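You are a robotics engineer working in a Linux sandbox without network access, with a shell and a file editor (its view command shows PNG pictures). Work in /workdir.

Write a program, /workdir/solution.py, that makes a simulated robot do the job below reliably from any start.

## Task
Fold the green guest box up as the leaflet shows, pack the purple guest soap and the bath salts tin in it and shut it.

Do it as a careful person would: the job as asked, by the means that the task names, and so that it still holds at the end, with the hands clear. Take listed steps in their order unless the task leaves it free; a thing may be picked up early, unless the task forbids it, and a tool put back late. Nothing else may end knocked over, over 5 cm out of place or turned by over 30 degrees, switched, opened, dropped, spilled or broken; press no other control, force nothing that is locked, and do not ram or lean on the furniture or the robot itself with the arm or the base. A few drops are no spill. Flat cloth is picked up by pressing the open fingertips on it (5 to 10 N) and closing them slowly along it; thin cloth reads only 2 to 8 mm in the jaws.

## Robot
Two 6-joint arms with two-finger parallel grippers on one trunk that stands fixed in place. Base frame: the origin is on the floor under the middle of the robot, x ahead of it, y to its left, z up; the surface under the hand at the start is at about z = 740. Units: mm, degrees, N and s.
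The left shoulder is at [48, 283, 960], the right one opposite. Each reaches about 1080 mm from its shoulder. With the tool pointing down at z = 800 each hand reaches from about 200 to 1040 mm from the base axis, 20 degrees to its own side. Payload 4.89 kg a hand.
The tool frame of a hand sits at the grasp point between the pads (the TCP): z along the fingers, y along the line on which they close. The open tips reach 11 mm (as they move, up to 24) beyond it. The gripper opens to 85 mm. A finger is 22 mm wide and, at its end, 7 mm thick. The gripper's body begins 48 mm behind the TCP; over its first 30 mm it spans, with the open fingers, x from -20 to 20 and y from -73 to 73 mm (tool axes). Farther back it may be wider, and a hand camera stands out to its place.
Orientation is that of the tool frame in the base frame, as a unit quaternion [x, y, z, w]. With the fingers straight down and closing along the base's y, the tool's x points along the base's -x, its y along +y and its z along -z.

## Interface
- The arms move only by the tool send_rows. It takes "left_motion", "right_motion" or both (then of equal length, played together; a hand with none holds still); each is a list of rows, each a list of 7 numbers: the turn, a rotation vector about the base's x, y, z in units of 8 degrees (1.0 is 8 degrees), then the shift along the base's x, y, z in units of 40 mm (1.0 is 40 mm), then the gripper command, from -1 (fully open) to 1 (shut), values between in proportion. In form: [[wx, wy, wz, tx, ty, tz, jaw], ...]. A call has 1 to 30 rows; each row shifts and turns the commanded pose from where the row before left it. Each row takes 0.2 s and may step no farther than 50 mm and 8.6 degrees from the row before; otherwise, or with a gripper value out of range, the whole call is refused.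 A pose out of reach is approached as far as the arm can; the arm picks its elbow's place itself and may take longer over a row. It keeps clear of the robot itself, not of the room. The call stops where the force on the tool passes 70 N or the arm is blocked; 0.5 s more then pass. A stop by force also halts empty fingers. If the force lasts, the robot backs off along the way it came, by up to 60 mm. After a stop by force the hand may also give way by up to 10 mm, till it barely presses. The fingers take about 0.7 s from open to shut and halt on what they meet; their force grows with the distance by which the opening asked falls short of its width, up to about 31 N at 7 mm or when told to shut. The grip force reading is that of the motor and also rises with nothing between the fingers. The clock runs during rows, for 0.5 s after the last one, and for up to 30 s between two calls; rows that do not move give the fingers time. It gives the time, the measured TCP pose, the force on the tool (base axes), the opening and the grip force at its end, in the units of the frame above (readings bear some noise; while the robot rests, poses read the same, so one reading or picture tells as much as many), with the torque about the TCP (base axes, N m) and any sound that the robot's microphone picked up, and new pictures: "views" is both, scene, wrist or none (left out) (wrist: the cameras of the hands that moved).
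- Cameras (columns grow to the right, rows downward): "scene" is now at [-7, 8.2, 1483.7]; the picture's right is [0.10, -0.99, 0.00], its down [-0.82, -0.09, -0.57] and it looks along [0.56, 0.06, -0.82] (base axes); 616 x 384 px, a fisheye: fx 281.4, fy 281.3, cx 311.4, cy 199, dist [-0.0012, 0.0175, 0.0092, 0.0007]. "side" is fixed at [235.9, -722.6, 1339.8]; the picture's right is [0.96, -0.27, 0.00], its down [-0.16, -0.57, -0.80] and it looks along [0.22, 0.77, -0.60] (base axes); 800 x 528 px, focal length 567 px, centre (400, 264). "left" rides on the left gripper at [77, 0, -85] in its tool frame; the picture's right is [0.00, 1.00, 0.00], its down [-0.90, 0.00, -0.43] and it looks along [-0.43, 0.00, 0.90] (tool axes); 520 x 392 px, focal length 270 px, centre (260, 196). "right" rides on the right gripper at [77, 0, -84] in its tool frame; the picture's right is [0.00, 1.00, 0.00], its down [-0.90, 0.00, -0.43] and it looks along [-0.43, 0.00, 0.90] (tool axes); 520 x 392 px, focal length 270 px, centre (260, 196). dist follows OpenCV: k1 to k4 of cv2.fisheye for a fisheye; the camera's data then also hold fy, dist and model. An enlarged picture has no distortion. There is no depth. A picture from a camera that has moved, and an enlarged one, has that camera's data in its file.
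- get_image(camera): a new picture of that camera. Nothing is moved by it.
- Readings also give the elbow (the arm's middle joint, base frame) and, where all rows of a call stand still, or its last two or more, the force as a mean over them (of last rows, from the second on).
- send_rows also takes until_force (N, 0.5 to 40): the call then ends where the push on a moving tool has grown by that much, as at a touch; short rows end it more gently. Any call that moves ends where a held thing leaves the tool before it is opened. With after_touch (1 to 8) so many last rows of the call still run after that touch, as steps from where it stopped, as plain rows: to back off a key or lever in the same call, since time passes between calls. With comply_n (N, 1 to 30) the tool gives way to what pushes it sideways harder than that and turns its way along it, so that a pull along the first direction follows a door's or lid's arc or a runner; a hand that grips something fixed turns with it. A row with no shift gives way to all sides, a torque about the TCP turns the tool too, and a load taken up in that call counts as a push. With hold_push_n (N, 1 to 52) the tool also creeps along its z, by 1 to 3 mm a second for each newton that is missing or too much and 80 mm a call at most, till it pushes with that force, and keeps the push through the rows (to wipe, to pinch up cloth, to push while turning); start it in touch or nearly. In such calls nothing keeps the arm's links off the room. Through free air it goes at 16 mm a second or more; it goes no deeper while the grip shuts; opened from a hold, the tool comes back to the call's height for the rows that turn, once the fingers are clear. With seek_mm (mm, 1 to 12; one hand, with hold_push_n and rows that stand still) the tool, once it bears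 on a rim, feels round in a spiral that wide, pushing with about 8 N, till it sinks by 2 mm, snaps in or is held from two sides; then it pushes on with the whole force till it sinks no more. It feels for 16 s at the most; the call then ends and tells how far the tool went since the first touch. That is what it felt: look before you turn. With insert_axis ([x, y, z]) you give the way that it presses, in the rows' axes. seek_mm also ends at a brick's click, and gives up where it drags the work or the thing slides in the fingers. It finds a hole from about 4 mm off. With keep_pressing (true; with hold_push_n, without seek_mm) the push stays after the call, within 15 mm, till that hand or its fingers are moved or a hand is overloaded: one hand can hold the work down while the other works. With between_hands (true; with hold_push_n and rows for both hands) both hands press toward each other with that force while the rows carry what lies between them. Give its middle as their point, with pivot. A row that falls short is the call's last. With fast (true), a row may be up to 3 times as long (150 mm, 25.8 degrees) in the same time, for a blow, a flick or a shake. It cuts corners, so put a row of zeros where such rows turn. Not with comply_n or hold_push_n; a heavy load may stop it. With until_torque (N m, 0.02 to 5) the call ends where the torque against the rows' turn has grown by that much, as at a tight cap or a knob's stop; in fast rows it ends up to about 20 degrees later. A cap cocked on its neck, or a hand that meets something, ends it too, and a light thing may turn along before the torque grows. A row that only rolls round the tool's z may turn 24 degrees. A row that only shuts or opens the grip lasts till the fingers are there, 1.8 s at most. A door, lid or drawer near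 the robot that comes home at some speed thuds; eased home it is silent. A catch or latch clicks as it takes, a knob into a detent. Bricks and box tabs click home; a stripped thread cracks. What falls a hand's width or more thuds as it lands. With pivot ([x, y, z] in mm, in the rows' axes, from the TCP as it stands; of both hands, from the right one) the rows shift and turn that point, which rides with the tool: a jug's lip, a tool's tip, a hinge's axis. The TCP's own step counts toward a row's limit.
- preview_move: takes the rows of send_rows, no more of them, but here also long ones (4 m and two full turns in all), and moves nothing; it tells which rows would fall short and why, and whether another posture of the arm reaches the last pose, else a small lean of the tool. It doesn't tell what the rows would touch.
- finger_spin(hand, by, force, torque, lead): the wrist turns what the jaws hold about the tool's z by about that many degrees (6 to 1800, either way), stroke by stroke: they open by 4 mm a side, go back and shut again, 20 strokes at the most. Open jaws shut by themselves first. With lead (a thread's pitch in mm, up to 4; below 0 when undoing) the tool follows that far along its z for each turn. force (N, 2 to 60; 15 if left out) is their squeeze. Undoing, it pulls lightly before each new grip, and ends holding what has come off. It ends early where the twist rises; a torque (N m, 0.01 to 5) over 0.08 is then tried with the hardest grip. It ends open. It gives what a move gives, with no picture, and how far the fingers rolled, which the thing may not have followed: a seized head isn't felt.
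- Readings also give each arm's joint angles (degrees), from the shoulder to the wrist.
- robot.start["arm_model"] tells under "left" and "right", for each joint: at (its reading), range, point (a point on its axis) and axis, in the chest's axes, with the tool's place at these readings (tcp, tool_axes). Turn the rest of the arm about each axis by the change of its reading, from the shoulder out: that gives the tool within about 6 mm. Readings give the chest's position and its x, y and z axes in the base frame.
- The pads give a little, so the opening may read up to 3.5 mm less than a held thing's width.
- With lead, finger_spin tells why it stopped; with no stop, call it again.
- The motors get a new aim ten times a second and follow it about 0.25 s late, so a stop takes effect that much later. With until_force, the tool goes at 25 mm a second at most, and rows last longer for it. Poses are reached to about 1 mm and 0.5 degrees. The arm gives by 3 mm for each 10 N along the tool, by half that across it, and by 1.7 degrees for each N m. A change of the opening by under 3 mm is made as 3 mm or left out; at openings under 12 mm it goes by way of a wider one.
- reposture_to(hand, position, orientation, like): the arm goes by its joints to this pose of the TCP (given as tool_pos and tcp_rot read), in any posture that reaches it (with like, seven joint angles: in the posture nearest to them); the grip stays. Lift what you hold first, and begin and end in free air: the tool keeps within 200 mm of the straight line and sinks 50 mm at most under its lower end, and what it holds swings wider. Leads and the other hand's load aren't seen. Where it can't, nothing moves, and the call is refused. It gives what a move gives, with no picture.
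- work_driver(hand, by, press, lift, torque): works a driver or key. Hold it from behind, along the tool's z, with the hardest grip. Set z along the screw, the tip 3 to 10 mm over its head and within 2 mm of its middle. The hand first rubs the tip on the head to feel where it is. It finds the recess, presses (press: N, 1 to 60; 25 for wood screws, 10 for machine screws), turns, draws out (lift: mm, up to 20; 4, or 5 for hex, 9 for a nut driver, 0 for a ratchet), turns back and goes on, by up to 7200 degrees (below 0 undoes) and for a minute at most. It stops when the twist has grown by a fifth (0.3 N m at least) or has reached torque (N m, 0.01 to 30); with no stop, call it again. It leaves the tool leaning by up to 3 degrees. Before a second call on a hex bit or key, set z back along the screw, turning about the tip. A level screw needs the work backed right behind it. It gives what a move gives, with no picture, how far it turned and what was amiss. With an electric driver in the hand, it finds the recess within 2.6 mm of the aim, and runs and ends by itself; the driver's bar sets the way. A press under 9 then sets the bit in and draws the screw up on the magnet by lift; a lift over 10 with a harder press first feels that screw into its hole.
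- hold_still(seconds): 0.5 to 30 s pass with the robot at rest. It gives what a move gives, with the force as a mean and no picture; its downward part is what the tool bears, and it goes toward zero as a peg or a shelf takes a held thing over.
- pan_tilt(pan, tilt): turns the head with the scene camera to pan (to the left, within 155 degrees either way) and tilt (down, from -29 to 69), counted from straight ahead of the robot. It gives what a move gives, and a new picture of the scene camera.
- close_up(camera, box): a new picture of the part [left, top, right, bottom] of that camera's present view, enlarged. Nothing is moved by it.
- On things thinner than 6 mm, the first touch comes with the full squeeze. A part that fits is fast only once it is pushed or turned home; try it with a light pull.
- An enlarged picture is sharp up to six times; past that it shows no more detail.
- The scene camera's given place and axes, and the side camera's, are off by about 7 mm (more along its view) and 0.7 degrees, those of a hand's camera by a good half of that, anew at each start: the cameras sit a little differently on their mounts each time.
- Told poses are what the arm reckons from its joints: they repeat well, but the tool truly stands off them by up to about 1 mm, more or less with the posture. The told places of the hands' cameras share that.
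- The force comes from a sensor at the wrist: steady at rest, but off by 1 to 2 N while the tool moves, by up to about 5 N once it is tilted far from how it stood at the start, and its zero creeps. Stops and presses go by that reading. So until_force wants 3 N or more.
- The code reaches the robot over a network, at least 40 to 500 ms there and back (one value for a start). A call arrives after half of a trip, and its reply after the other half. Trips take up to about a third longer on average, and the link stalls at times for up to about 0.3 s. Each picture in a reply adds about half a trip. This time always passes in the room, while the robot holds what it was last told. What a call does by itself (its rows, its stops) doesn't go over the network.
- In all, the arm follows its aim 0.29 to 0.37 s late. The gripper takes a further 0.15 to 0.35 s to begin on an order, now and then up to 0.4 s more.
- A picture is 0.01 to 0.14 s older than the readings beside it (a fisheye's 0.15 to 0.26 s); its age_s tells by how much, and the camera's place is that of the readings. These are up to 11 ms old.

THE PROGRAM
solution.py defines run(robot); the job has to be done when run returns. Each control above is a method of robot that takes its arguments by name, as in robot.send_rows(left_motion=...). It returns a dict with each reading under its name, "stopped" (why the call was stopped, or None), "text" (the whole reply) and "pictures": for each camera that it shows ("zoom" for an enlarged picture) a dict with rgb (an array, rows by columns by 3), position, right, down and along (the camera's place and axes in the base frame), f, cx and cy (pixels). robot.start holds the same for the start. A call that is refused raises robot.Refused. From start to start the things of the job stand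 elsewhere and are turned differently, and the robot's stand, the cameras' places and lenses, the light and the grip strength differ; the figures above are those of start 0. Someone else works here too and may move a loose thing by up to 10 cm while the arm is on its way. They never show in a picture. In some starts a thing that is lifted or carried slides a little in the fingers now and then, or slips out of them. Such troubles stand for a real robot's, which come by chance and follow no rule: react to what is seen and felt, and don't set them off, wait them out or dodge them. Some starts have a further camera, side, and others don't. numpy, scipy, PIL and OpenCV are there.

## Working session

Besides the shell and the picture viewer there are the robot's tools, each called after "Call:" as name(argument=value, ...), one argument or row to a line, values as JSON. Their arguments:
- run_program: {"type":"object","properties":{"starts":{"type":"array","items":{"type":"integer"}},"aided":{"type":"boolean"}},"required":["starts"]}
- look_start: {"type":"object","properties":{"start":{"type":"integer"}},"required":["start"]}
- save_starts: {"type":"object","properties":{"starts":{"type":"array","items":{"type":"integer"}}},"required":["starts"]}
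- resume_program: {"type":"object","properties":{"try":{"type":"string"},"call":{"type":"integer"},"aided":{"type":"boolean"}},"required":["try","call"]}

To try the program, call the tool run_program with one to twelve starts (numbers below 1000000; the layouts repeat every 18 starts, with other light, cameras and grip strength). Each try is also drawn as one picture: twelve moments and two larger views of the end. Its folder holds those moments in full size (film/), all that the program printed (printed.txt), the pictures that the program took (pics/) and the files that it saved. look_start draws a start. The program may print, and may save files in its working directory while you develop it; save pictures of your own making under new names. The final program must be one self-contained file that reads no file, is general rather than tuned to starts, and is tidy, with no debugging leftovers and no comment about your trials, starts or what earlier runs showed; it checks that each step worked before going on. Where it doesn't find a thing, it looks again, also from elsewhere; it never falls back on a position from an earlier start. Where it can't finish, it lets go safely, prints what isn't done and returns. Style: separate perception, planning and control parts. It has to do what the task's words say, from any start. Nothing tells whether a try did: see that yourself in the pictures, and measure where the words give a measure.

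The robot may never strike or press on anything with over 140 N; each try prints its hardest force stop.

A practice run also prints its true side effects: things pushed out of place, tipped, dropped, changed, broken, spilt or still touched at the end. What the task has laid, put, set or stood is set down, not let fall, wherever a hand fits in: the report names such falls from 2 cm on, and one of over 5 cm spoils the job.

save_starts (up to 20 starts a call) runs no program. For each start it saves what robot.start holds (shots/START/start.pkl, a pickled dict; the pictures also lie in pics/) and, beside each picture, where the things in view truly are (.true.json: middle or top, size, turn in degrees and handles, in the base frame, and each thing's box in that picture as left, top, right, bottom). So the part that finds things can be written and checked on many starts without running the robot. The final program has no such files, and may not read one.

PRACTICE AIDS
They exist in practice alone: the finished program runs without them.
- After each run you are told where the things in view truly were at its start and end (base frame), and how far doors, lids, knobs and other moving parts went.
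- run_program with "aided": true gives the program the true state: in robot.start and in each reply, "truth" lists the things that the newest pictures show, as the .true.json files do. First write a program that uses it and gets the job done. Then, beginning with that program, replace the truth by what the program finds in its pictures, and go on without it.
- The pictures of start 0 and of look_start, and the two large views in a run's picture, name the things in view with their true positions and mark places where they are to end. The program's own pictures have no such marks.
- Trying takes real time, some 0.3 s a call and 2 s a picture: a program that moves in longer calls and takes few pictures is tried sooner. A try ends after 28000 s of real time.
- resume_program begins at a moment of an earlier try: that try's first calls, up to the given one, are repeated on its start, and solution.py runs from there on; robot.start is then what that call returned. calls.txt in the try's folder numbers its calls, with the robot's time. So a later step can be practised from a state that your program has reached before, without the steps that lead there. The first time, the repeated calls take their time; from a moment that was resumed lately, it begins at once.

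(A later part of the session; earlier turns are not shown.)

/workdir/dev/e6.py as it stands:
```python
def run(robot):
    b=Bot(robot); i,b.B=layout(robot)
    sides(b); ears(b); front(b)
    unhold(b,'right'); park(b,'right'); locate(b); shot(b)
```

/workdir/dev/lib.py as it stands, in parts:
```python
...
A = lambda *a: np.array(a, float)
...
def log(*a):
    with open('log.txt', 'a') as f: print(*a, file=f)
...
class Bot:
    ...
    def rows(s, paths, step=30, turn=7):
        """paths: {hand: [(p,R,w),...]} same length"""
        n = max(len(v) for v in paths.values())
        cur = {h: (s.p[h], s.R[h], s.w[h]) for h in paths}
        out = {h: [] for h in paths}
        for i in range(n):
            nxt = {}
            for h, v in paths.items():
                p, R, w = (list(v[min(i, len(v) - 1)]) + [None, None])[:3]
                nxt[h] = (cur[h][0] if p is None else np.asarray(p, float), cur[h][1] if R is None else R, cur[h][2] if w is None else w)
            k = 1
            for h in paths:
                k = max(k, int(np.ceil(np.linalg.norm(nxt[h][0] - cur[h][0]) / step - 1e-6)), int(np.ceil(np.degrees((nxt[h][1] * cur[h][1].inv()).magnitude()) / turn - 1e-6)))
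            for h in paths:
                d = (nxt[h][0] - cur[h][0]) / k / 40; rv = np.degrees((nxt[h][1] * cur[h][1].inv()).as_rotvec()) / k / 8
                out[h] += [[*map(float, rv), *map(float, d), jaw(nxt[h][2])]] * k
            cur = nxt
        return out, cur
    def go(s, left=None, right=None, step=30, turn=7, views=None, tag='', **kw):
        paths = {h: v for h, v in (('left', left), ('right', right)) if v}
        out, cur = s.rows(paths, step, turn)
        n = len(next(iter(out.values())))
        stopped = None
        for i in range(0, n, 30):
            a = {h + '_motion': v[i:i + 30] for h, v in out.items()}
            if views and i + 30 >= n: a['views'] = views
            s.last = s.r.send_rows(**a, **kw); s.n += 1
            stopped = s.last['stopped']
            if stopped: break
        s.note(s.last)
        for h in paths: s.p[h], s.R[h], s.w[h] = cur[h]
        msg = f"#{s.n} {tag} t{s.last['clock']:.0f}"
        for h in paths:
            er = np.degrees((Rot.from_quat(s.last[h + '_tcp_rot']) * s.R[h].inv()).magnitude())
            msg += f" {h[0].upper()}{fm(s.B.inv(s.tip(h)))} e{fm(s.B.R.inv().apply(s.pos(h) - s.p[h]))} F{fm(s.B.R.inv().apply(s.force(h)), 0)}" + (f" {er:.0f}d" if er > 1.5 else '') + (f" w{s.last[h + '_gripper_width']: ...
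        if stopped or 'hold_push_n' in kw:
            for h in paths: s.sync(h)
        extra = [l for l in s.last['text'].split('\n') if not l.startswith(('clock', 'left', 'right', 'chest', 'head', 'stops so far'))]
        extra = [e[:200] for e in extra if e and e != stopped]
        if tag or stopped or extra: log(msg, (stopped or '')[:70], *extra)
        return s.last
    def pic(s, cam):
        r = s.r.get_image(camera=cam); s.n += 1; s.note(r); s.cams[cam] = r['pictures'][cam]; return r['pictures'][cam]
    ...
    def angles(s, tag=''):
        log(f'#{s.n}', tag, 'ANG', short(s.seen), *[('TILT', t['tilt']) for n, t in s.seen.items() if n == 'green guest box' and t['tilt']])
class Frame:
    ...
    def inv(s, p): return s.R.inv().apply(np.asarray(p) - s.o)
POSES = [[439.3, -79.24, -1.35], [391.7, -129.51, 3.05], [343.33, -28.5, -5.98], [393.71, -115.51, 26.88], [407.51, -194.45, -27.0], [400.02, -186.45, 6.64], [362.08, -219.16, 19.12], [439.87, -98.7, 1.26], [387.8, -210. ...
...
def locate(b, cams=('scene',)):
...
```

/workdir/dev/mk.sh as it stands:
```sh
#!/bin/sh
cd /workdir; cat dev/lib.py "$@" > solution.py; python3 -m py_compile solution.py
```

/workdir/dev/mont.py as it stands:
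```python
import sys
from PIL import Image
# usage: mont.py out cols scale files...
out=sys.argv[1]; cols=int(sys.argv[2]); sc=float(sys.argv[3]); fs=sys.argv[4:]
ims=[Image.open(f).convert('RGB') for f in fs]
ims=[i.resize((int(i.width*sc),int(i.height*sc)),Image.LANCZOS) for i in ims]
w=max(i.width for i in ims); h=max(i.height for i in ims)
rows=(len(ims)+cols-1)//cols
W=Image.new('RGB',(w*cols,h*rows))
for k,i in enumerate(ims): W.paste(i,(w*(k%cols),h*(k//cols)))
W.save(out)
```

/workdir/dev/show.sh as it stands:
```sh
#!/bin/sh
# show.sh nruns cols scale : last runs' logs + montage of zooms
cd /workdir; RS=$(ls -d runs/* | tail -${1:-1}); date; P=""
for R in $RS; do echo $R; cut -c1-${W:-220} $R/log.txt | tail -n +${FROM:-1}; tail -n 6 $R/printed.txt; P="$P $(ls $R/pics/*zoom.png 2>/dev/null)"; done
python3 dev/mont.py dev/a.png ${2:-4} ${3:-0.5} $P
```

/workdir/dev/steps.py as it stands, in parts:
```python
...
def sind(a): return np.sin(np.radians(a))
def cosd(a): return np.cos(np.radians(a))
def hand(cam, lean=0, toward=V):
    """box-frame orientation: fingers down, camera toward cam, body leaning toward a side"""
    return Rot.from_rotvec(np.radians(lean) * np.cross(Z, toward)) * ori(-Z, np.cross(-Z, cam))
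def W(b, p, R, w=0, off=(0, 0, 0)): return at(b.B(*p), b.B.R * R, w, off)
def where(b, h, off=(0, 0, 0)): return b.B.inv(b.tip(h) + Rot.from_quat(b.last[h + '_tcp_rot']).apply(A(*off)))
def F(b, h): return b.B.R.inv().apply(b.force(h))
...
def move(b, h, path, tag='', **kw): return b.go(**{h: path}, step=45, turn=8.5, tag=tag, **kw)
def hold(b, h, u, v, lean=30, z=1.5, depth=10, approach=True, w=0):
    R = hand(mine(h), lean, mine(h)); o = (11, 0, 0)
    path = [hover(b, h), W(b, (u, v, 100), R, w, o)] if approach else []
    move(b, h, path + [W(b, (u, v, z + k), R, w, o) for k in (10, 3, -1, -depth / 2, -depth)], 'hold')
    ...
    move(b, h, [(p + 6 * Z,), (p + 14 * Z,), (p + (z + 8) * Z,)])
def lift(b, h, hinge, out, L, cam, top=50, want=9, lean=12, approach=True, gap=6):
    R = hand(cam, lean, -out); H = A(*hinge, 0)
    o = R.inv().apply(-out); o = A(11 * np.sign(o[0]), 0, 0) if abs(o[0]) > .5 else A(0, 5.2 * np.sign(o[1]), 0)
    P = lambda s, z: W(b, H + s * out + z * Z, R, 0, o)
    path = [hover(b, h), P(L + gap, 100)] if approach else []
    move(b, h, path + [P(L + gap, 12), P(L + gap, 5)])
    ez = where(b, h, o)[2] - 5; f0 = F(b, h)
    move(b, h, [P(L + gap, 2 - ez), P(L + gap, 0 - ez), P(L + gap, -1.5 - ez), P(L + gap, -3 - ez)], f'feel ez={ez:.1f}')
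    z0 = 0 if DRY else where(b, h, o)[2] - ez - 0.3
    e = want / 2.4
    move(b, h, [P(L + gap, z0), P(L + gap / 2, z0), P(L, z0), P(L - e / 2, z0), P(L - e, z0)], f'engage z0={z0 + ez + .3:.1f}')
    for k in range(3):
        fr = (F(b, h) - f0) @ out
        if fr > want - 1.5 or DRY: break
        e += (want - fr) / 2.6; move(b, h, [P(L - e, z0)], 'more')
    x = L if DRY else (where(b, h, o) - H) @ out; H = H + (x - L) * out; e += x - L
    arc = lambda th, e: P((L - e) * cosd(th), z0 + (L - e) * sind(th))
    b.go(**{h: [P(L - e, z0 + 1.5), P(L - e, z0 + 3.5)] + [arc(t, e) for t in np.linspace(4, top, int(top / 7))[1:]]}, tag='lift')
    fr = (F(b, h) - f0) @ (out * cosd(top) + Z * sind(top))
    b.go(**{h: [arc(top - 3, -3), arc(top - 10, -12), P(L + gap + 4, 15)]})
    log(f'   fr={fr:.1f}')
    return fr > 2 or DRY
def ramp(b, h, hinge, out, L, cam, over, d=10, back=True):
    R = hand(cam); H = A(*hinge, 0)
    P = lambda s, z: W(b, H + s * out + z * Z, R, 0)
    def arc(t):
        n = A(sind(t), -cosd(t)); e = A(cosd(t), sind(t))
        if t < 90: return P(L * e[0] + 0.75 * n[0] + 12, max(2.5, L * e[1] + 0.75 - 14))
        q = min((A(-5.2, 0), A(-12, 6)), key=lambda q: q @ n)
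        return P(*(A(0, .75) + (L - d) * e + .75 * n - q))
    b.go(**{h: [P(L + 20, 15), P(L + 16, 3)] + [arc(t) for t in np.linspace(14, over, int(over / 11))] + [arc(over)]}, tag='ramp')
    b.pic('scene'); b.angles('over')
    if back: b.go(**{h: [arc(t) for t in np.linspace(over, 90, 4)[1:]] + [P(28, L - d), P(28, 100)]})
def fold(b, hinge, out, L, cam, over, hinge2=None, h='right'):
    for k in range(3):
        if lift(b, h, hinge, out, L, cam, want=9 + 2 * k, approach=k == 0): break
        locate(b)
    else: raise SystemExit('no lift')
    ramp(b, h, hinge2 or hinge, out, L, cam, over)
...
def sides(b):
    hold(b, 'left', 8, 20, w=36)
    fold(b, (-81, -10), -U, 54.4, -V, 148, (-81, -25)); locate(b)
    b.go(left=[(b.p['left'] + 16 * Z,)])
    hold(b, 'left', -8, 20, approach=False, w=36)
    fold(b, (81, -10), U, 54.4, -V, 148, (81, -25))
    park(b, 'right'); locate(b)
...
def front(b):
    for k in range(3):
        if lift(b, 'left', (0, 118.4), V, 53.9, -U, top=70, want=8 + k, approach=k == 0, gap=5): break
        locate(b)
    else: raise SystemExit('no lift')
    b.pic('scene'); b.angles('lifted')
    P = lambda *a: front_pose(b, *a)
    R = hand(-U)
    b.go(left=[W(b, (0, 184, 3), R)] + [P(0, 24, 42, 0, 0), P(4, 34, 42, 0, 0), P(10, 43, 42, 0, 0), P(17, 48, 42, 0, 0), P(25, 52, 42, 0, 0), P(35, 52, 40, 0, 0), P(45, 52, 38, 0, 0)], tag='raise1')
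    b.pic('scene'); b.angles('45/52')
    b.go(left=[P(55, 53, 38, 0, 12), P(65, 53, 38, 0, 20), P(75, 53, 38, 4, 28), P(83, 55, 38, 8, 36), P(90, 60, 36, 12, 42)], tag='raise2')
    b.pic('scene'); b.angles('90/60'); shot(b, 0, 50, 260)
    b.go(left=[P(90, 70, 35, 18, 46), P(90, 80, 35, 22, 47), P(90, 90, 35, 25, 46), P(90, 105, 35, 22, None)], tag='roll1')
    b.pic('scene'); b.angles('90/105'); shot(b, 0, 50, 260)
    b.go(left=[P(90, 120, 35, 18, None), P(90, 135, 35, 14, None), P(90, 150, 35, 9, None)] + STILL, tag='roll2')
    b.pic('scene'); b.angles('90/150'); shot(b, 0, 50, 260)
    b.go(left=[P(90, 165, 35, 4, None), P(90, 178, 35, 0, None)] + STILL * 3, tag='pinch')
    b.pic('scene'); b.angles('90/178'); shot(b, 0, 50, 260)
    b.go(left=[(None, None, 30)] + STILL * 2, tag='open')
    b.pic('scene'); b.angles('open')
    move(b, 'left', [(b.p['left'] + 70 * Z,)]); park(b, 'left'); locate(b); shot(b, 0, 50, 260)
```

Call:
run_program(
  starts=[0,3],
  aided=true,
)

```text
start 0: the program crashed; ended at 61 s after 42 calls; force stops 0; side effects: guest box is still touched; picture: runs/011_start0/film.png
truly, at the start (base frame, mm): green guest box middle [439.0, -79.0, 741.0], turned 179.0 degrees; purple guest soap middle [494.0, 216.0, 754.0], turned 87.0 degrees; green guest box inside top [439.0, -81.0, 742.0], turned 179.0 degrees; bath salts tin middle [398.0, 226.0, 754.0], turned 76.0 degrees; green guest box left back ear middle [545.0, -170.0, 741.0], turned to 0.0 degrees (shut 90.0, open 0.0); red soap tray middle [446.0, 221.0, 745.0], turned 84.0 degrees; guest box leaflet middle [719.0, -43.0, 873.0], turned -77.0 degrees; green guest box left side middle [547.0, -82.0, 741.0], turned to -0.0 degrees (shut 90.0, open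 0.0); green guest box back wall middle [437.0, -169.0, 741.0], turned to -0.0 degrees (shut 90.0, open 0.0); green guest box left lid wing middle [533.0, -260.0, 741.0], turned to 0.0 degrees (shut 90.0, open 0.0); green guest box lid middle [435.0, -254.0, 741.0], turned to -0.0 degrees (shut 90.0, open 0.0); green guest box left front ear middle [549.0, 7.0, 741.0], turned to -0.0 degrees (shut 90.0, open 0.0); green guest box inner wall middle [443.0, 68.0, 741.0], turned to -0.0 degrees (shut 90.0, open 0.0); green guest box front wall middle [442.0, 10.0, 741.0], turned to -0.0 degrees (shut 90.0, open 0.0); green guest box lid flap middle [433.0, -335.0, 741.0], turned to -0.0 degrees (shut 90.0, open 0.0); green guest box right back ear middle [330.0, -165.0, 741.0], turned to 0.0 degrees (shut 90.0, open 0.0)
truly, at the end (base frame, mm): green guest box middle [441.0, -79.0, 741.0], turned 179.0 degrees; purple guest soap middle [494.0, 216.0, 754.0], turned 87.0 degrees; green guest box inside top [441.0, -81.0, 742.0], turned 179.0 degrees; bath salts tin middle [398.0, 226.0, 754.0], turned 76.0 degrees; green guest box left side middle [549.0, -81.0, 741.0], turned to 0.0 degrees (shut 90.0, open 0.0); green guest box front wall middle [443.0, 10.0, 741.0], turned to 0.0 degrees (shut 90.0, open 0.0); green guest box left back ear middle [547.0, -170.0, 741.0], turned to 0.0 degrees (shut 90.0, open 0.0); green guest box wall top middle [443.0, 39.0, 741.0], turned to -0.0 degrees (shut 90.0, open 0.0); green guest box right side middle [334.0, -78.0, 750.0], turned to 19.3 degrees (shut 90.0, open 0.0); green guest box left front ear middle [550.0, 8.0, 741.0], turned to 0.0 degrees (shut 90.0, open 0.0); green guest box back wall middle [439.0, -169.0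, 741.0], turned to 0.0 degrees (shut 90.0, open 0.0); green guest box right front ear middle [336.0, 11.0, 750.0], turned to 0.0 degrees (shut 90.0, open 0.0); green guest box inner wall middle [444.0, 68.0, 741.0], turned to -0.0 degrees (shut 90.0, open 0.0); green guest box right back ear middle [333.0, -166.0, 750.0], turned to 0.0 degrees (shut 90.0, open 0.0); guest box leaflet middle [719.0, -43.0, 873.0], turned -77.0 degrees; green guest box left lid wing middle [535.0, -259.0, 741.0], turned to 0.0 degrees (shut 90.0, open 0.0)
truly, parts that move: green guest box left back ear turns from 90 (shut) to 0 (open) degrees: 0 at the start, 0 to 0 on the way, 0 at the end; green guest box left side turns from 90 (shut) to 0 (open) degrees: -0 at the start, -0 to -0 on the way, 0 at the end; green guest box back wall turns from 90 (shut) to 0 (open) degrees: -0 at the start, -0 to -0 on the way, 0 at the end; green guest box left lid wing turns from 90 (shut) to 0 (open) degrees: 0 at the start, 0 to 0 on the way, 0 at the end; green guest box lid turns from 90 (shut) to 0 (open) degrees: -0 at the start, -0 to -0 on the way, -0 at the end; green guest box left front ear turns from 90 (shut) to 0 (open) degrees: -0 at the start, -0 to -0 on the way, 0 at the end; green guest box inner wall turns from 90 (shut) to 0 (open) degrees: -0 at the start, -0 to -0 on the way, -0 at the end; green guest box front wall turns from 90 (shut) to 0 (open) degrees: -0 at the start, -0 to -0 on the way, 0 at the end
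no lift

start 3: the program crashed; ended at 67 s after 39 calls; force stops 0; side effects: guest box is still touched; picture: runs/011_start3/film.png
truly, at the start (base frame, mm): green guest box middle [394.0, -115.0, 741.0], turned -153.0 degrees; purple guest soap middle [441.0, 224.0, 754.0], turned 47.0 degrees; green guest box inside top [394.0, -117.0, 742.0], turned -153.0 degrees; bath salts tin middle [374.0, 293.0, 754.0], turned 36.0 degrees; guest box leaflet middle [745.0, -129.0, 873.0], turned -95.0 degrees; red soap tray middle [407.0, 258.0, 745.0], turned 44.0 degrees; green guest box left lid wing middle [561.0, -230.0, 741.0], turned to 0.0 degrees (shut 90.0, open 0.0); green guest box left back ear middle [530.0, -146.0, 741.0], turned to 0.0 degrees (shut 90.0, open 0.0); green guest box left front ear middle [450.0, 13.0, 741.0], turned to -0.0 degrees (shut 90.0, open 0.0); green guest box lid middle [473.0, -271.0, 741.0], turned to -0.0 degrees (shut 90.0, open 0.0); green guest box lid flap middle [509.0, -344.0, 741.0], turned to -0.0 degrees (shut 90.0, open 0.0); green guest box left side middle [490.0, -67.0, 741.0], turned to -0.0 degrees (shut 90.0, open 0.0); green guest box back wall middle [434.0, -195.0, 741.0], turned to -0.0 degrees (shut 90.0, open 0.0); green guest box inner wall middle [327.0, 16.0, 741.0], turned to -0.0 degrees (shut 90.0, open 0.0); green guest box right lid wing middle [387.0, -318.0, 741.0], turned to 0.0 degrees (shut 90.0, open 0.0); green guest box wall top middle [340.0, -10.0, 741.0], turned to -0.0 degrees (shut 90.0, open 0.0)
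truly, at the end (base frame, mm): green guest box middle [395.0, -116.0, 741.0], turned -153.0 degrees; purple guest soap middle [441.0, 224.0, 754.0], turned 47.0 degrees; green guest box inside top [396.0, -117.0, 742.0], turned -153.0 degrees; bath salts tin middle [374.0, 293.0, 754.0], turned 36.0 degrees; green guest box left side middle [491.0, -67.0, 741.0], turned to 0.0 degrees (shut 90.0, open 0.0); green guest box front wall middle [355.0, -37.0, 741.0], turned to 0.0 degrees (shut 90.0, open 0.0); green guest box right side middle [317.0, -156.0, 767.0], turned to 75.6 degrees (shut 90.0, open 0.0); green guest box left back ear middle [531.0, -146.0, 741.0], turned to 0.1 degrees (shut 90.0, open 0.0); green guest box wall top middle [341.0, -10.0, 741.0], turned to -0.0 degrees (shut 90.0, open 0.0); green guest box right front ear middle [276.0, -77.0, 767.0], turned to -0.6 degrees (shut 90.0, open 0.0); green guest box left front ear middle [451.0, 12.0, 741.0], turned to 0.0 degrees (shut 90.0, open 0.0); green guest box back wall middle [436.0, -196.0, 741.0], turned to 0.0 degrees (shut 90.0, open 0.0); green guest box inner wall middle [328.0, 15.0, 741.0], turned to -0.0 degrees (shut 90.0, open 0.0); green guest box right back ear middle [357.0, -235.0, 767.0], turned to -0.5 degrees (shut 90.0, open 0.0); green guest box left lid wing middle [563.0, -230.0, 741.0], turned to -0.0 degrees (shut 90.0, open 0.0); green guest box lid middle [475.0, -272.0, 741.0], turned to -0.0 degrees (shut 90.0, open 0.0)
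truly, parts that move: green guest box left lid wing turns from 90 (shut) to 0 (open) degrees: 0 at the start, 0 to 0 on the way, -0 at the end; green guest box left back ear turns from 90 (shut) to 0 (open) degrees: 0 at the start, 0 to 0.1 on the way, 0.1 at the end; green guest box left front ear turns from 90 (shut) to 0 (open) degrees: -0 at the start, -0 to -0 on the way, 0 at the end; green guest box lid turns from 90 (shut) to 0 (open) degrees: -0 at the start, -0 to -0 on the way, -0 at the end; green guest box lid flap turns from 90 (shut) to 0 (open) degrees: -0 at the start, -0 to -0 on the way, -0 at the end; green guest box left side turns from 90 (shut) to 0 (open) degrees: -0 at the start, -0 to -0 on the way, 0 at the end; green guest box back wall turns from 90 (shut) to 0 (open) degrees: -0 at the start, -0 to -0 on the way, 0 at the end; green guest box inner wall turns from 90 (shut) to 0 (open) degrees: -0 at the start, -0 to -0 on the way, -0 at the end
no lift
```

```bash
cd /workdir; W=200 dev/show.sh 2 4 0.5
```

```text
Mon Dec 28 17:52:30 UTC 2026
runs/011_start0
#1 hold t4 L(8.9 10.5 7.2) e(0.9 0.1 10.0) F(-3 2 26) w37.2 
#3 feel ez=0.2 t10 R(-146.9 -9.7 0.8) e(-0.5 0.3 2.9) F(-2 -2 8) 
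#4 engage z0=-0.3 t11 R(-140.0 -9.8 0.9) e(-3.1 0.2 0.6) F(-7 -1 1) 
#5 more t12 R(-139.0 -9.8 1.0) e(-3.0 0.2 0.7) F(-7 -1 2) 
#6 more t13 R(-139.0 -9.8 1.0) e(-3.7 0.2 0.7) F(-7 -1 2) 
#7 more t14 R(-138.6 -9.8 1.0) e(-4.0 0.2 0.7) F(-9 -1 2) 
#8 lift t16 R(-120.1 -10.2 40.0) e(-3.4 -0.2 1.2) F(-8 -1 6) 
   fr=10.2
#10 ramp t22 R(-49.9 -24.4 25.0) e(-0.9 0.6 0.1) F(-0 -0 -0) 
#11 over ANG RS=19
#13 LOC moved (1.7 -0.2) 0.2 RS=19
#15 hold t27 L(-7.1 10.9 7.3) e(0.9 0.5 10.1) F(-3 3 25) w37.2 
#17 feel ez=0.1 t31 R(145.8 -9.1 0.9) e(-0.7 0.8 2.9) F(-1 2 4) 
#18 engage z0=-0.2 t33 R(136.9 -9.2 2.4) e(0.0 0.8 1.9) F(3 0 4) 
#19 more t34 R(134.4 -9.4 2.4) e(0.0 0.6 1.9) F(3 0 4) 
#20 more t35 R(131.2 -9.8 2.4) e(-0.4 0.2 1.9) F(2 0 3) 
#21 more t36 R(129.0 -9.1 2.5) e(0.2 0.9 2.0) F(3 0 4) 
#22 lift t38 R(108.2 -9.5 42.2) e(-1.2 0.5 0.3) F(0 0 0) 
   fr=-0.1
#24 LOC moved (-0.2 0.2) 0.1 RS=19
#26 feel ez=1.2 t42 R(145.9 -9.5 0.7) e(-0.7 0.5 3.8) F(-1 -1 6) 
#27 engage z0=-0.4 t44 R(136.5 -9.0 2.1) e(0.4 1.0 2.9) F(5 1 6) 
#28 more t45 R(134.2 -9.2 2.0) e(0.4 0.8 2.8) F(4 0 5) 
#29 more t46 R(132.1 -9.0 2.4) e(0.9 0.9 3.2) F(3 0 5) 
#30 more t46 R(129.1 -9.4 2.4) e(0.7 0.6 3.2) F(3 0 5) 
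#31 lift t49 R(107.9 -9.5 40.6) e(-1.3 0.5 0.4) F(1 0 -1) 
   fr=0.0
#33 LOC moved (0.0 0.0) 0.0 RS=19
#35 feel ez=0.5 t53 R(145.9 -9.4 0.9) e(-0.7 0.6 3.3) F(-0 -1 5) 
#36 engage z0=-0.2 t54 R(134.9 -9.2 2.4) e(-0.2 0.8 2.3) F(3 0 4) 
#37 more t55 R(131.7 -8.9 2.3) e(0.5 1.1 2.2) F(3 -0 4) 
#38 more t56 R(128.1 -8.9 2.6) e(0.6 1.1 2.5) F(3 0 3) 
#39 more t57 R(123.6 -9.3 2.3) e(0.1 0.7 2.2) F(3 1 3) 
#40 lift t59 R(103.5 -9.0 42.3) e(-0.5 1.0 0.7) F(1 0 -0) 
   fr=0.0
#42 LOC moved (0.1 -0.2) 0.0 RS=19
no lift
runs/011_start3
#1 hold t5 L(8.1 10.7 7.2) e(0.1 0.4 9.9) F(-2 4 26) w37.2 
#3 feel ez=-0.3 t11 R(-146.9 -9.6 0.8) e(-0.5 0.4 2.5) F(-0 -1 7) 
#4 engage z0=-0.2 t13 R(-140.3 -10.0 1.1) e(-3.4 0.1 0.2) F(-9 -1 3) 
#5 lift t15 R(-122.1 -9.9 40.6) e(-3.3 0.1 0.8) F(-7 -2 6) 
   fr=8.3
#7 ramp t21 R(-51.4 -24.8 25.3) e(-2.3 0.2 0.4) F(-5 -0 2) 
#8 over ANG RBE=-15 RFE=-15 RS=145
#10 LOC moved (0.9 -0.6) 0.0 RS=76
#11  t25 L(6.7 10.9 11.7) e(-0.5 0.3 -0.6) F(-0 -1 1) w26.4 stopped in row 1 (left hand): the held thing left the tool; the comman
#12 hold t28 L(-7.9 10.3 7.1) e(0.2 -0.1 9.8) F(-1 2 24) w37.6 
#14 feel ez=0.1 t32 R(145.3 -10.3 0.9) e(-1.2 -0.3 2.9) F(-1 -1 8) 
#15 engage z0=-0.2 t34 R(136.8 -10.0 2.7) e(0 0.1 2.2) F(2 -1 3) 
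#16 more t35 R(134.1 -10.0 2.8) e(0.0 0.0 2.3) F(4 -0 6) 
#17 more t36 R(131.3 -10.0 2.6) e(-0.6 0.1 2.1) F(3 1 4) 
#18 more t37 R(129.6 -9.9 2.6) e(0.2 0.2 2.1) F(3 0 4) 
#19 lift t40 R(108.9 -10.2 41.6) e(-1.1 -0.1 -0.4) F(1 -0 -0) 
   fr=-0.5
#21 LOC moved (0.2 -0.4) 0.1 RS=76
#23 feel ez=0.4 t45 R(145.3 -9.7 0.9) e(-1.2 0.3 3.2) F(-0 -1 7) 
#24 engage z0=-0.2 t47 R(136.2 -10.0 2.5) e(0.2 0.1 2.3) F(3 -0 4) 
#25 more t48 R(132.8 -10.1 2.4) e(0.1 0 2.2) F(3 0 4) 
#26 more t49 R(129.5 -9.5 2.5) e(-0.2 0.5 2.3) F(4 1 5) 
#27 more t50 R(127.6 -9.8 2.3) e(0.5 0.3 2.1) F(4 -0 5) 
#28 lift t52 R(106.5 -10.2 41.3) e(-1.2 -0.1 -0.1) F(1 0 -0) 
   fr=-0.3
#30 LOC moved (0 -0.1) 0.0 RS=76
#32 feel ez=0.2 t57 R(145.0 -9.6 0.8) e(-1.4 0.4 3.0) F(-3 1 8) 
#33 engage z0=-0.2 t59 R(135.3 -10.0 2.6) e(0.2 0.1 2.2) F(3 -0 4) 
#34 more t60 R(130.8 -9.9 2.5) e(-0.4 0.1 2.1) F(3 -0 4) 
#35 more t61 R(127.2 -10.3 2.6) e(0.1 -0.2 2.2) F(3 0 4) 
#36 more t62 R(123.1 -10.3 2.6) e(0.1 -0.2 2.2) F(3 -0 4) 
#37 lift t65 R(102.2 -10.1 41.7) e(-1.3 0 -0.3) F(1 0 0) 
   fr=-0.0
#39 LOC moved (0 -0.1) -0.0 RS=76
no liftTraceback (most recent call last):
  File "/workdir/dev/mont.py", line 7, in <module>
    w=max(i.width for i in ims); h=max(i.height for i in ims)
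ValueError: max() iterable argument is empty
```

```bash
cd /workdir/dev; grep -n "" ../runs/011_start3/calls.txt | sed -n 10,16p; cat > e7.py <<'E'
def run(robot):
    b=Bot(robot); b.B=Frame(*POSES[3]); locate(b); h='right'
    b.p['left']=b.p['left']-10*Z; b.w['left']=36
    out=U; L=54.4
    for cam,lean,press,v in ((-V,12,0.3,-10),(-V,12,2,-10),(-V,0,0.3,-10),(-V,0,2,-10),(-V,-8,1,-10),(-U,0,1,-30),(-U,10,1,-40)):
        R = hand(cam, lean, -out); H = A(81,v, 0)
        o = R.inv().apply(-out); o = A(11 * np.sign(o[0]), 0, 0) if abs(o[0]) > .5 else A(0, 5.2 * np.sign(o[1]), 0)
        P = lambda s, z: W(b, H + s * out + z * Z, R, 0, o)
        move(b,h,[P(L+6,25),P(L+5,5)]); ez = where(b, h, o)[2] - 5; f0 = F(b, h)
        move(b, h, [P(L + 5, 2 - ez), P(L + 5, 0 - ez), P(L + 5, -1.5 - ez), P(L + 5, -3 - ez)])
        zt=where(b,h,o)[2]; z0=zt-ez-press; res=[]
        for s in (4,1.5,0,-1.5,-3,-4.5):
            move(b,h,[P(L+s,z0)]); p=where(b,h,o); f=F(b,h)-f0
            res.append(f'[{s}: {p[0]-135.4:.1f} z{p[2]-zt:.1f} F{f[0]:.1f},{f[2]:.1f}]')
        log(cam,lean,press,f'ez{ez:.1f} zt{zt:.1f}',*res)
        move(b,h,[P(L-2,z0+1),P(L+5,z0+3),P(L+6,25)])
E
./mk.sh dev/steps.py dev/e7.py
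```

```text
10:10 23.8 s get_image
11:11 25.1 s send_rows
12:12 27.6 s send_rows
13:13 30.5 s send_rows
14:14 32.2 s send_rows
15:15 34.1 s send_rows
16:16 35.1 s send_rows
```

Call:
resume_program(
  try="runs/011_start3",
  call=13,
  aided=true,
)

```text
start 3: the program ran to its end; ended at 110 s after 64 calls; force stops 0; side effects: guest box is still touched; picture: runs/012_start3/film.png
truly, at the start (base frame, mm): green guest box middle [394.0, -115.0, 741.0], turned -153.0 degrees; purple guest soap middle [441.0, 224.0, 754.0], turned 47.0 degrees; green guest box inside top [394.0, -117.0, 742.0], turned -153.0 degrees; bath salts tin middle [374.0, 293.0, 754.0], turned 36.0 degrees; guest box leaflet middle [745.0, -129.0, 873.0], turned -95.0 degrees; red soap tray middle [407.0, 258.0, 745.0], turned 44.0 degrees; green guest box left lid wing middle [561.0, -230.0, 741.0], turned to 0.0 degrees (shut 90.0, open 0.0); green guest box left back ear middle [530.0, -146.0, 741.0], turned to 0.0 degrees (shut 90.0, open 0.0); green guest box left front ear middle [450.0, 13.0, 741.0], turned to -0.0 degrees (shut 90.0, open 0.0); green guest box lid middle [473.0, -271.0, 741.0], turned to -0.0 degrees (shut 90.0, open 0.0); green guest box lid flap middle [509.0, -344.0, 741.0], turned to -0.0 degrees (shut 90.0, open 0.0); green guest box left side middle [490.0, -67.0, 741.0], turned to -0.0 degrees (shut 90.0, open 0.0); green guest box back wall middle [434.0, -195.0, 741.0], turned to -0.0 degrees (shut 90.0, open 0.0); green guest box inner wall middle [327.0, 16.0, 741.0], turned to -0.0 degrees (shut 90.0, open 0.0); green guest box right lid wing middle [387.0, -318.0, 741.0], turned to 0.0 degrees (shut 90.0, open 0.0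); green guest box wall top middle [340.0, -10.0, 741.0], turned to -0.0 degrees (shut 90.0, open 0.0)
truly, at the end (base frame, mm): green guest box middle [395.0, -116.0, 741.0], turned -153.0 degrees; purple guest soap middle [441.0, 224.0, 754.0], turned 47.0 degrees; green guest box inside top [396.0, -117.0, 742.0], turned -153.0 degrees; bath salts tin middle [374.0, 293.0, 754.0], turned 36.0 degrees; green guest box front wall middle [355.0, -37.0, 741.0], turned to 0.0 degrees (shut 90.0, open 0.0); green guest box left side middle [492.0, -67.0, 741.0], turned to 0.0 degrees (shut 90.0, open 0.0); green guest box left back ear middle [532.0, -146.0, 741.0], turned to 0.1 degrees (shut 90.0, open 0.0); green guest box right side middle [317.0, -156.0, 767.0], turned to 75.6 degrees (shut 90.0, open 0.0); green guest box wall top middle [341.0, -11.0, 741.0], turned to -0.0 degrees (shut 90.0, open 0.0); green guest box right front ear middle [277.0, -77.0, 767.0], turned to -0.6 degrees (shut 90.0, open 0.0); green guest box back wall middle [436.0, -196.0, 741.0], turned to 0.0 degrees (shut 90.0, open 0.0); green guest box inner wall middle [328.0, 15.0, 741.0], turned to -0.0 degrees (shut 90.0, open 0.0); green guest box right back ear middle [357.0, -235.0, 767.0], turned to -0.5 degrees (shut 90.0, open 0.0); green guest box left front ear middle [451.0, 12.0, 741.0], turned to 0.0 degrees (shut 90.0, open 0.0); green guest box left lid wing middle [563.0, -230.0, 741.0], turned to -0.0 degrees (shut 90.0, open 0.0); guest box leaflet middle [745.0, -129.0, 873.0], turned -95.0 degrees
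truly, parts that move: green guest box left lid wing turns from 90 (shut) to 0 (open) degrees: 0 at the start, 0 to 0 on the way, -0 at the end; green guest box left back ear turns from 90 (shut) to 0 (open) degrees: 0 at the start, 0 to 0.1 on the way, 0.1 at the end; green guest box left front ear turns from 90 (shut) to 0 (open) degrees: -0 at the start, -0 to -0 on the way, 0 at the end; green guest box lid turns from 90 (shut) to 0 (open) degrees: -0 at the start, -0 to -0 on the way, -0 at the end; green guest box lid flap turns from 90 (shut) to 0 (open) degrees: -0 at the start, -0 to -0 on the way, -0 at the end; green guest box left side turns from 90 (shut) to 0 (open) degrees: -0 at the start, -0 to -0 on the way, 0 at the end; green guest box back wall turns from 90 (shut) to 0 (open) degrees: -0 at the start, -0 to -0 on the way, 0 at the end; green guest box inner wall turns from 90 (shut) to 0 (open) degrees: -0 at the start, -0 to -0 on the way, -0 at the end
```

```bash
cd /workdir; W=260 dev/show.sh 1 4 0.5 2>/dev/null
```

```text
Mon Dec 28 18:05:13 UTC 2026
runs/012_start3
#1 LOC moved (1.0 -0.7) 0.1 RS=76
[-0. -1. -0.] 12 0.3 ez0.1 zt-0.4 [4: 4.8 z0.3 F0.9,2.4] [1.5: 2.1 z0.3 F0.4,2.5] [0: 0.7 z0.2 F1.2,2.7] [-1.5: -0.4 z0.6 F2.1,2.8] [-3: -1.1 z1.6 F2.3,4.3] [-4.5: -2.7 z1.9 F2.2,3.5]
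[-0. -1. -0.] 12 2 ez0.1 zt-0.3 [4: 5.7 z-0.0 F1.1,6.6] [1.5: 3.8 z0.1 F3.5,6.0] [0: 2.3 z0.1 F3.4,6.2] [-1.5: 1.0 z0.1 F3.8,5.6] [-3: -0.7 z0.6 F3.8,5.8] [-4.5: -1.4 z1.3 F4.1,6.7]
[-0. -1. -0.] 0 0.3 ez0.2 zt0.2 [4: 4.7 z0.1 F1.2,2.2] [1.5: 2.4 z-0.3 F1.5,2.1] [0: 1.1 z-0.1 F2.0,2.3] [-1.5: -0.1 z-0.3 F2.0,2.1] [-3: -1.2 z0.9 F2.9,3.8] [-4.5: -2.1 z1.5 F3.2,4.6]
[-0. -1. -0.] 0 2 ez-0.1 zt-0.1 [4: 5.3 z0.0 F-1.7,7.6] [1.5: 4.1 z0.1 F3.4,5.7] [0: 2.8 z0.1 F3.4,5.9] [-1.5: 0.8 z0.2 F3.5,5.6] [-3: -0.1 z0.1 F3.2,5.5] [-4.5: -1.6 z0.8 F3.8,6.8]
[-0. -1. -0.] -8 1 ez-0.0 zt1.3 [4: 5.3 z0.1 F1.2,4.9] [1.5: 3.5 z0.0 F2.6,4.1] [0: 1.6 z0.2 F2.5,3.7] [-1.5: 1.0 z0.2 F2.4,3.4] [-3: -0.7 z0.1 F2.1,3.2] [-4.5: -2.1 z0.7 F3.1,4.1]
[-1. -0. -0.] 0 1 ez0.2 zt-0.2 [4: 5.2 z0.0 F1.4,4.7] [1.5: 3.3 z0.4 F2.5,4.1] [0: 1.7 z0.3 F2.7,3.9] [-1.5: -0.4 z0.3 F2.8,3.7] [-3: -0.7 z0.3 F4.1,3.9] [-4.5: -0.9 z0.4 F7.7,2.6]
[-1. -0. -0.] 10 1 ez0.4 zt0.0 [4: 5.1 z-0.0 F-0.5,4.9] [1.5: 3.0 z0.1 F2.9,3.8] [0: 1.9 z0.3 F2.9,3.8] [-1.5: 0.2 z0.3 F2.7,2.9] [-3: -0.2 z0.2 F3.8,2.8] [-4.5: -0.6 z0.1 F7.3,2.1]
```

```bash
cd /workdir/dev
python3 - <<'E'
s=open('lib.py').read()
s=s.replace('''        out = {h: [] for h in paths}
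''','''        out = {h: [] for h in paths}; s.owner = []
''').replace('''            cur = nxt
''','''            cur = nxt; s.owner += [i] * k
''')
s=s.replace('''(stopped or '')[:70], *extra)
''','''(stopped or '')[:230 if 'held' in (stopped or '') else 70], *extra)
''')
s=s.replace('''        return s.last
    def pic(''','''        if stopped and 'held thing left' in stopped and not carrying:
            k = s.owner[min(len(s.owner) - 1, i + int(stopped.split('row ')[1].split()[0]) - 1)]
            return s.go(**{h: v[min(k, len(v) - 1):] for h, v in paths.items()}, step=step, turn=turn, views=views, tag=tag, **kw)
        return s.last
    def pic(''').replace("views=None, tag='', **kw):\n        paths","views=None, tag='', carrying=False, **kw):\n        paths")
open('lib.py','w').write(s)
s=open('steps.py').read()
i=s.index('def ramp('); j=s.index('def fold(')
s=s[:i]+'''def ramp(b, h, hinge, out, L, cam, over, d=10, back=True):
    R = hand(cam); H = A(*hinge, 0); o = (-11 * np.sign(cam @ out), 0, 0)
    P = lambda s, z: W(b, H + s * out + z * Z, R, 0, o)
    def arc(t):
        n = A(sind(t), -cosd(t)); e = A(cosd(t), sind(t))
        if t < 90: return P(L * e[0] + 0.75 * n[0] - 2, max(2.5, L * e[1] + 0.75 - 18))
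        return P(*(A(0, .75) + (L - d) * e + .75 * n))
    b.go(**{h: [P(L + 10, 15), P(L + 5, 3)] + [arc(t) for t in np.linspace(18, over, int(over / 12))] + [arc(over)]}, tag='ramp')
    b.pic('scene'); b.angles('over')
    if back: b.go(**{h: [arc(t) for t in np.linspace(over, 90, 4)[1:]] + [P(20, L - d), P(20, 100)]})
'''+s[j:]
s=s.replace("fold(b, (-81, -10), -U, 54.4, -V, 148, (-81, -25))","fold(b, (-81, 0), -U, 54.4, -U, 145, (-81, -30))")
s=s.replace("fold(b, (81, -10), U, 54.4, -V, 148, (81, -25))","fold(b, (81, -35), U, 54.4, -U, 145, (81, -40))")
s=s.replace("hold(b, 'left', 8, 20, w=36)","hold(b, 'left', 0, 30, w=40)").replace("""    b.go(left=[(b.p['left'] + 16 * Z,)])
    hold(b, 'left', -8, 20, approach=False, w=36)
""","").replace("""    b.go(left=[(b.p['left'] + 16 * Z,)])
    hold(b, 'left', 0, 20, approach=False, w=40)
""","")
s=s.replace("top=50, want=9, lean=12","top=62, want=9, lean=10")
s=s.replace("where(b, h, o)[2] - ez - 0.3","where(b, h, o)[2] - ez - 0.6").replace("z0 + ez + .3","z0 + ez + .6")
s=s.replace("e = want / 2.4","e = want / 2.2")
s=s.replace("lift(b, 'left', (0, 118.4), V, 53.9, -U, top=70","lift(b, 'left', (0, 118.4), V, 53.9, V, top=75")
s=s.replace("b.go(left=[W(b, (0, 184, 3), R)]","move(b, 'left', [W(b, (0, 186, 20), R)]); b.go(left=[W(b, (0, 184, 3), R)]")
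open('steps.py','w').write(s)
E
./mk.sh dev/steps.py dev/e6.py; python3 dry.py 0 3
```

```text
0 t=120 joint 15 #21 right j2; arms 13 #64 link/w3; leaflet 11 #39 left f1; table 36 #1 left cam;
3 t=120 joint 8 #7 right j2; arms 13 #64 link/w3; leaflet 59 #25 right f-1; table 36 #1 left cam;
```

```bash
cd /workdir/dev; python3 - <<'E'
s=open('steps.py').read()
s=s.replace("hold(b, 'left', 0, 30, w=40)","hold(b, 'left', 9, 30, w=36)")
s=s.replace("    fold(b, (81, -35)","    b.go(left=[(b.p['left'] + 16 * Z,)]); hold(b, 'left', -9, 30, approach=False, w=36)\n    fold(b, (81, -35)")
open('steps.py','w').write(s)
E
./mk.sh dev/steps.py dev/e6.py; python3 dry.py 0
```

```text
0 t=123 joint 15 #23 right j2; arms 13 #66 link/w3; leaflet 11 #41 left f1; table 36 #12 left cam;
```

Call:
run_program(
  starts=[0,3],
  aided=true,
)

```text
start 0: the program crashed; ended at 33 s after 20 calls; force stops 0; side effects: guest box is still touched; picture: runs/013_start0/film.png
truly, at the start (base frame, mm): green guest box middle [439.0, -79.0, 741.0], turned 179.0 degrees; purple guest soap middle [494.0, 216.0, 754.0], turned 87.0 degrees; green guest box inside top [439.0, -81.0, 742.0], turned 179.0 degrees; bath salts tin middle [398.0, 226.0, 754.0], turned 76.0 degrees; green guest box left back ear middle [545.0, -170.0, 741.0], turned to 0.0 degrees (shut 90.0, open 0.0); red soap tray middle [446.0, 221.0, 745.0], turned 84.0 degrees; guest box leaflet middle [719.0, -43.0, 873.0], turned -77.0 degrees; green guest box left side middle [547.0, -82.0, 741.0], turned to -0.0 degrees (shut 90.0, open 0.0); green guest box back wall middle [437.0, -169.0, 741.0], turned to -0.0 degrees (shut 90.0, open 0.0); green guest box left lid wing middle [533.0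, -260.0, 741.0], turned to 0.0 degrees (shut 90.0, open 0.0); green guest box lid middle [435.0, -254.0, 741.0], turned to -0.0 degrees (shut 90.0, open 0.0); green guest box left front ear middle [549.0, 7.0, 741.0], turned to -0.0 degrees (shut 90.0, open 0.0); green guest box inner wall middle [443.0, 68.0, 741.0], turned to -0.0 degrees (shut 90.0, open 0.0); green guest box front wall middle [442.0, 10.0, 741.0], turned to -0.0 degrees (shut 90.0, open 0.0); green guest box lid flap middle [433.0, -335.0, 741.0], turned to -0.0 degrees (shut 90.0, open 0.0); green guest box right back ear middle [330.0, -165.0, 741.0], turned to 0.0 degrees (shut 90.0, open 0.0)
truly, at the end (base frame, mm): green guest box middle [442.0, -79.0, 741.0], turned 179.0 degrees; purple guest soap middle [494.0, 216.0, 754.0], turned 87.0 degrees; green guest box inside top [442.0, -81.0, 742.0], turned 179.0 degrees; bath salts tin middle [398.0, 226.0, 754.0], turned 76.0 degrees; green guest box right side middle [338.0, -78.0, 755.0], turned to 32.1 degrees (shut 90.0, open 0.0); green guest box front wall middle [443.0, 10.0, 741.0], turned to 0.0 degrees (shut 90.0, open 0.0); green guest box wall top middle [444.0, 39.0, 741.0], turned to -0.0 degrees (shut 90.0, open 0.0); green guest box right back ear middle [336.0, -166.0, 755.0], turned to 0.0 degrees (shut 90.0, open 0.0); green guest box right front ear middle [340.0, 11.0, 755.0], turned to 0.0 degrees (shut 90.0, open 0.0); green guest box left side middle [550.0, -81.0, 741.0], turned to 0.0 degrees (shut 90.0, open 0.0); green guest box left front ear middle [551.0, 8.0, 741.0], turned to 0.0 degrees (shut 90.0, open 0.0); green guest box inner wall middle [444.0, 68.0, 741.0], turned to -0.0 degrees (shut 90.0,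 open 0.0); green guest box back wall middle [440.0, -169.0, 741.0], turned to 0.0 degrees (shut 90.0, open 0.0); green guest box left back ear middle [548.0, -170.0, 741.0], turned to 0.0 degrees (shut 90.0, open 0.0); green guest box right lid wing middle [341.0, -256.0, 741.0], turned to 0.0 degrees (shut 90.0, open 0.0); green guest box lid middle [438.0, -254.0, 741.0], turned to -0.0 degrees (shut 90.0, open 0.0)
truly, parts that move: green guest box left back ear turns from 90 (shut) to 0 (open) degrees: 0 at the start, 0 to 0 on the way, 0 at the end; green guest box left side turns from 90 (shut) to 0 (open) degrees: -0 at the start, -0 to -0 on the way, 0 at the end; green guest box back wall turns from 90 (shut) to 0 (open) degrees: -0 at the start, -0 to -0 on the way, 0 at the end; green guest box left lid wing turns from 90 (shut) to 0 (open) degrees: 0 at the start, 0 to 0 on the way, -0 at the end; green guest box lid turns from 90 (shut) to 0 (open) degrees: -0 at the start, -0 to -0 on the way, -0 at the end; green guest box left front ear turns from 90 (shut) to 0 (open) degrees: -0 at the start, -0 to -0 on the way, 0 at the end; green guest box inner wall turns from 90 (shut) to 0 (open) degrees: -0 at the start, -0 to -0 on the way, -0 at the end; green guest box front wall turns from 90 (shut) to 0 (open) degrees: -0 at the start, -0 to -0 on the way, 0 at the end
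no lift

start 3: the program crashed; ended at 146 s after 79 calls; force stops 0; side effects: guest box is still touched; picture: runs/013_start3/film.png
truly, at the start (base frame, mm): green guest box middle [394.0, -115.0, 741.0], turned -153.0 degrees; purple guest soap middle [441.0, 224.0, 754.0], turned 47.0 degrees; green guest box inside top [394.0, -117.0, 742.0], turned -153.0 degrees; bath salts tin middle [374.0, 293.0, 754.0], turned 36.0 degrees; guest box leaflet middle [745.0, -129.0, 873.0], turned -95.0 degrees; red soap tray middle [407.0, 258.0, 745.0], turned 44.0 degrees; green guest box left lid wing middle [561.0, -230.0, 741.0], turned to 0.0 degrees (shut 90.0, open 0.0); green guest box left back ear middle [530.0, -146.0, 741.0], turned to 0.0 degrees (shut 90.0, open 0.0); green guest box left front ear middle [450.0, 13.0, 741.0], turned to -0.0 degrees (shut 90.0, open 0.0); green guest box lid middle [473.0, -271.0, 741.0], turned to -0.0 degrees (shut 90.0, open 0.0); green guest box lid flap middle [509.0, -344.0, 741.0], turned to -0.0 degrees (shut 90.0, open 0.0); green guest box left side middle [490.0, -67.0, 741.0], turned to -0.0 degrees (shut 90.0, open 0.0); green guest box back wall middle [434.0, -195.0, 741.0], turned to -0.0 degrees (shut 90.0, open 0.0); green guest box inner wall middle [327.0, 16.0, 741.0], turned to -0.0 degrees (shut 90.0, open 0.0); green guest box right lid wing middle [387.0, -318.0, 741.0], turned to 0.0 degrees (shut 90.0, open 0.0); green guest box wall top middle [340.0, -10.0, 741.0], turned to -0.0 degrees (shut 90.0, open 0.0)
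truly, at the end (base frame, mm): green guest box middle [404.0, -116.0, 741.0], turned -158.0 degrees; purple guest soap middle [441.0, 224.0, 754.0], turned 47.0 degrees; green guest box inside top [405.0, -117.0, 742.0], turned -158.0 degrees; bath salts tin middle [374.0, 293.0, 754.0], turned 36.0 degrees; green guest box inner wall middle [351.0, 18.0, 755.0], turned to 31.6 degrees (shut 90.0, open 0.0); green guest box right back ear middle [372.0, -195.0, 774.0], turned to 85.2 degrees (shut 90.0, open 0.0); green guest box wall top middle [361.0, -6.0, 741.0], turned to 0.3 degrees (shut 90.0, open 0.0); green guest box back wall middle [437.0, -199.0, 741.0], turned to 0.1 degrees (shut 90.0, open 0.0); green guest box right side middle [323.0, -148.0, 767.0], turned to 76.9 degrees (shut 90.0, open 0.0); green guest box left back ear middle [491.0, -148.0, 778.0], turned to 84.7 degrees (shut 90.0, open 0.0); green guest box right front ear middle [327.0, -80.0, 774.0], turned to 85.1 degrees (shut 90.0, open 0.0); green guest box left side middle [492.0, -81.0, 765.0], turned to 60.8 degrees (shut 90.0, open 0.0); green guest box front wall middle [371.0, -33.0, 741.0], turned to -0.0 degrees (shut 90.0, open 0.0); green guest box left front ear middle [445.0, -31.0, 778.0], turned to 81.1 degrees (shut 90.0, open 0.0); green guest box lid middle [469.0, -278.0, 741.0], turned to -0.1 degrees (shut 90.0, open 0.0); green guest box right lid wing middle [379.0, -317.0, 741.0], turned to 0.0 degrees (shut 90.0, open 0.0)
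truly, parts that move: green guest box left lid wing turns from 90 (shut) to 0 (open) degrees: 0 at the start, 0 to 0 on the way, 0 at the end; green guest box left back ear turns from 90 (shut) to 0 (open) degrees: 0 at the start, -7.7 to 157.9 on the way, 84.7 at the end; green guest box left front ear turns from 90 (shut) to 0 (open) degrees: -0 at the start, -7.7 to 152.4 on the way, 81.1 at the end; green guest box lid turns from 90 (shut) to 0 (open) degrees: -0 at the start, -0.1 to -0 on the way, -0.1 at the end; green guest box lid flap turns from 90 (shut) to 0 (open) degrees: -0 at the start, -0 to -0 on the way, 0 at the end; green guest box left side turns from 90 (shut) to 0 (open) degrees: -0 at the start, -0 to 142.1 on the way, 60.8 at the end; green guest box back wall turns from 90 (shut) to 0 (open) degrees: -0 at the start, -0 to 0.1 on the way, 0.1 at the end; green guest box inner wall turns from 90 (shut) to 0 (open) degrees: -0 at the start, -0 to 65.5 on the way, 31.6 at the end
no lift
```

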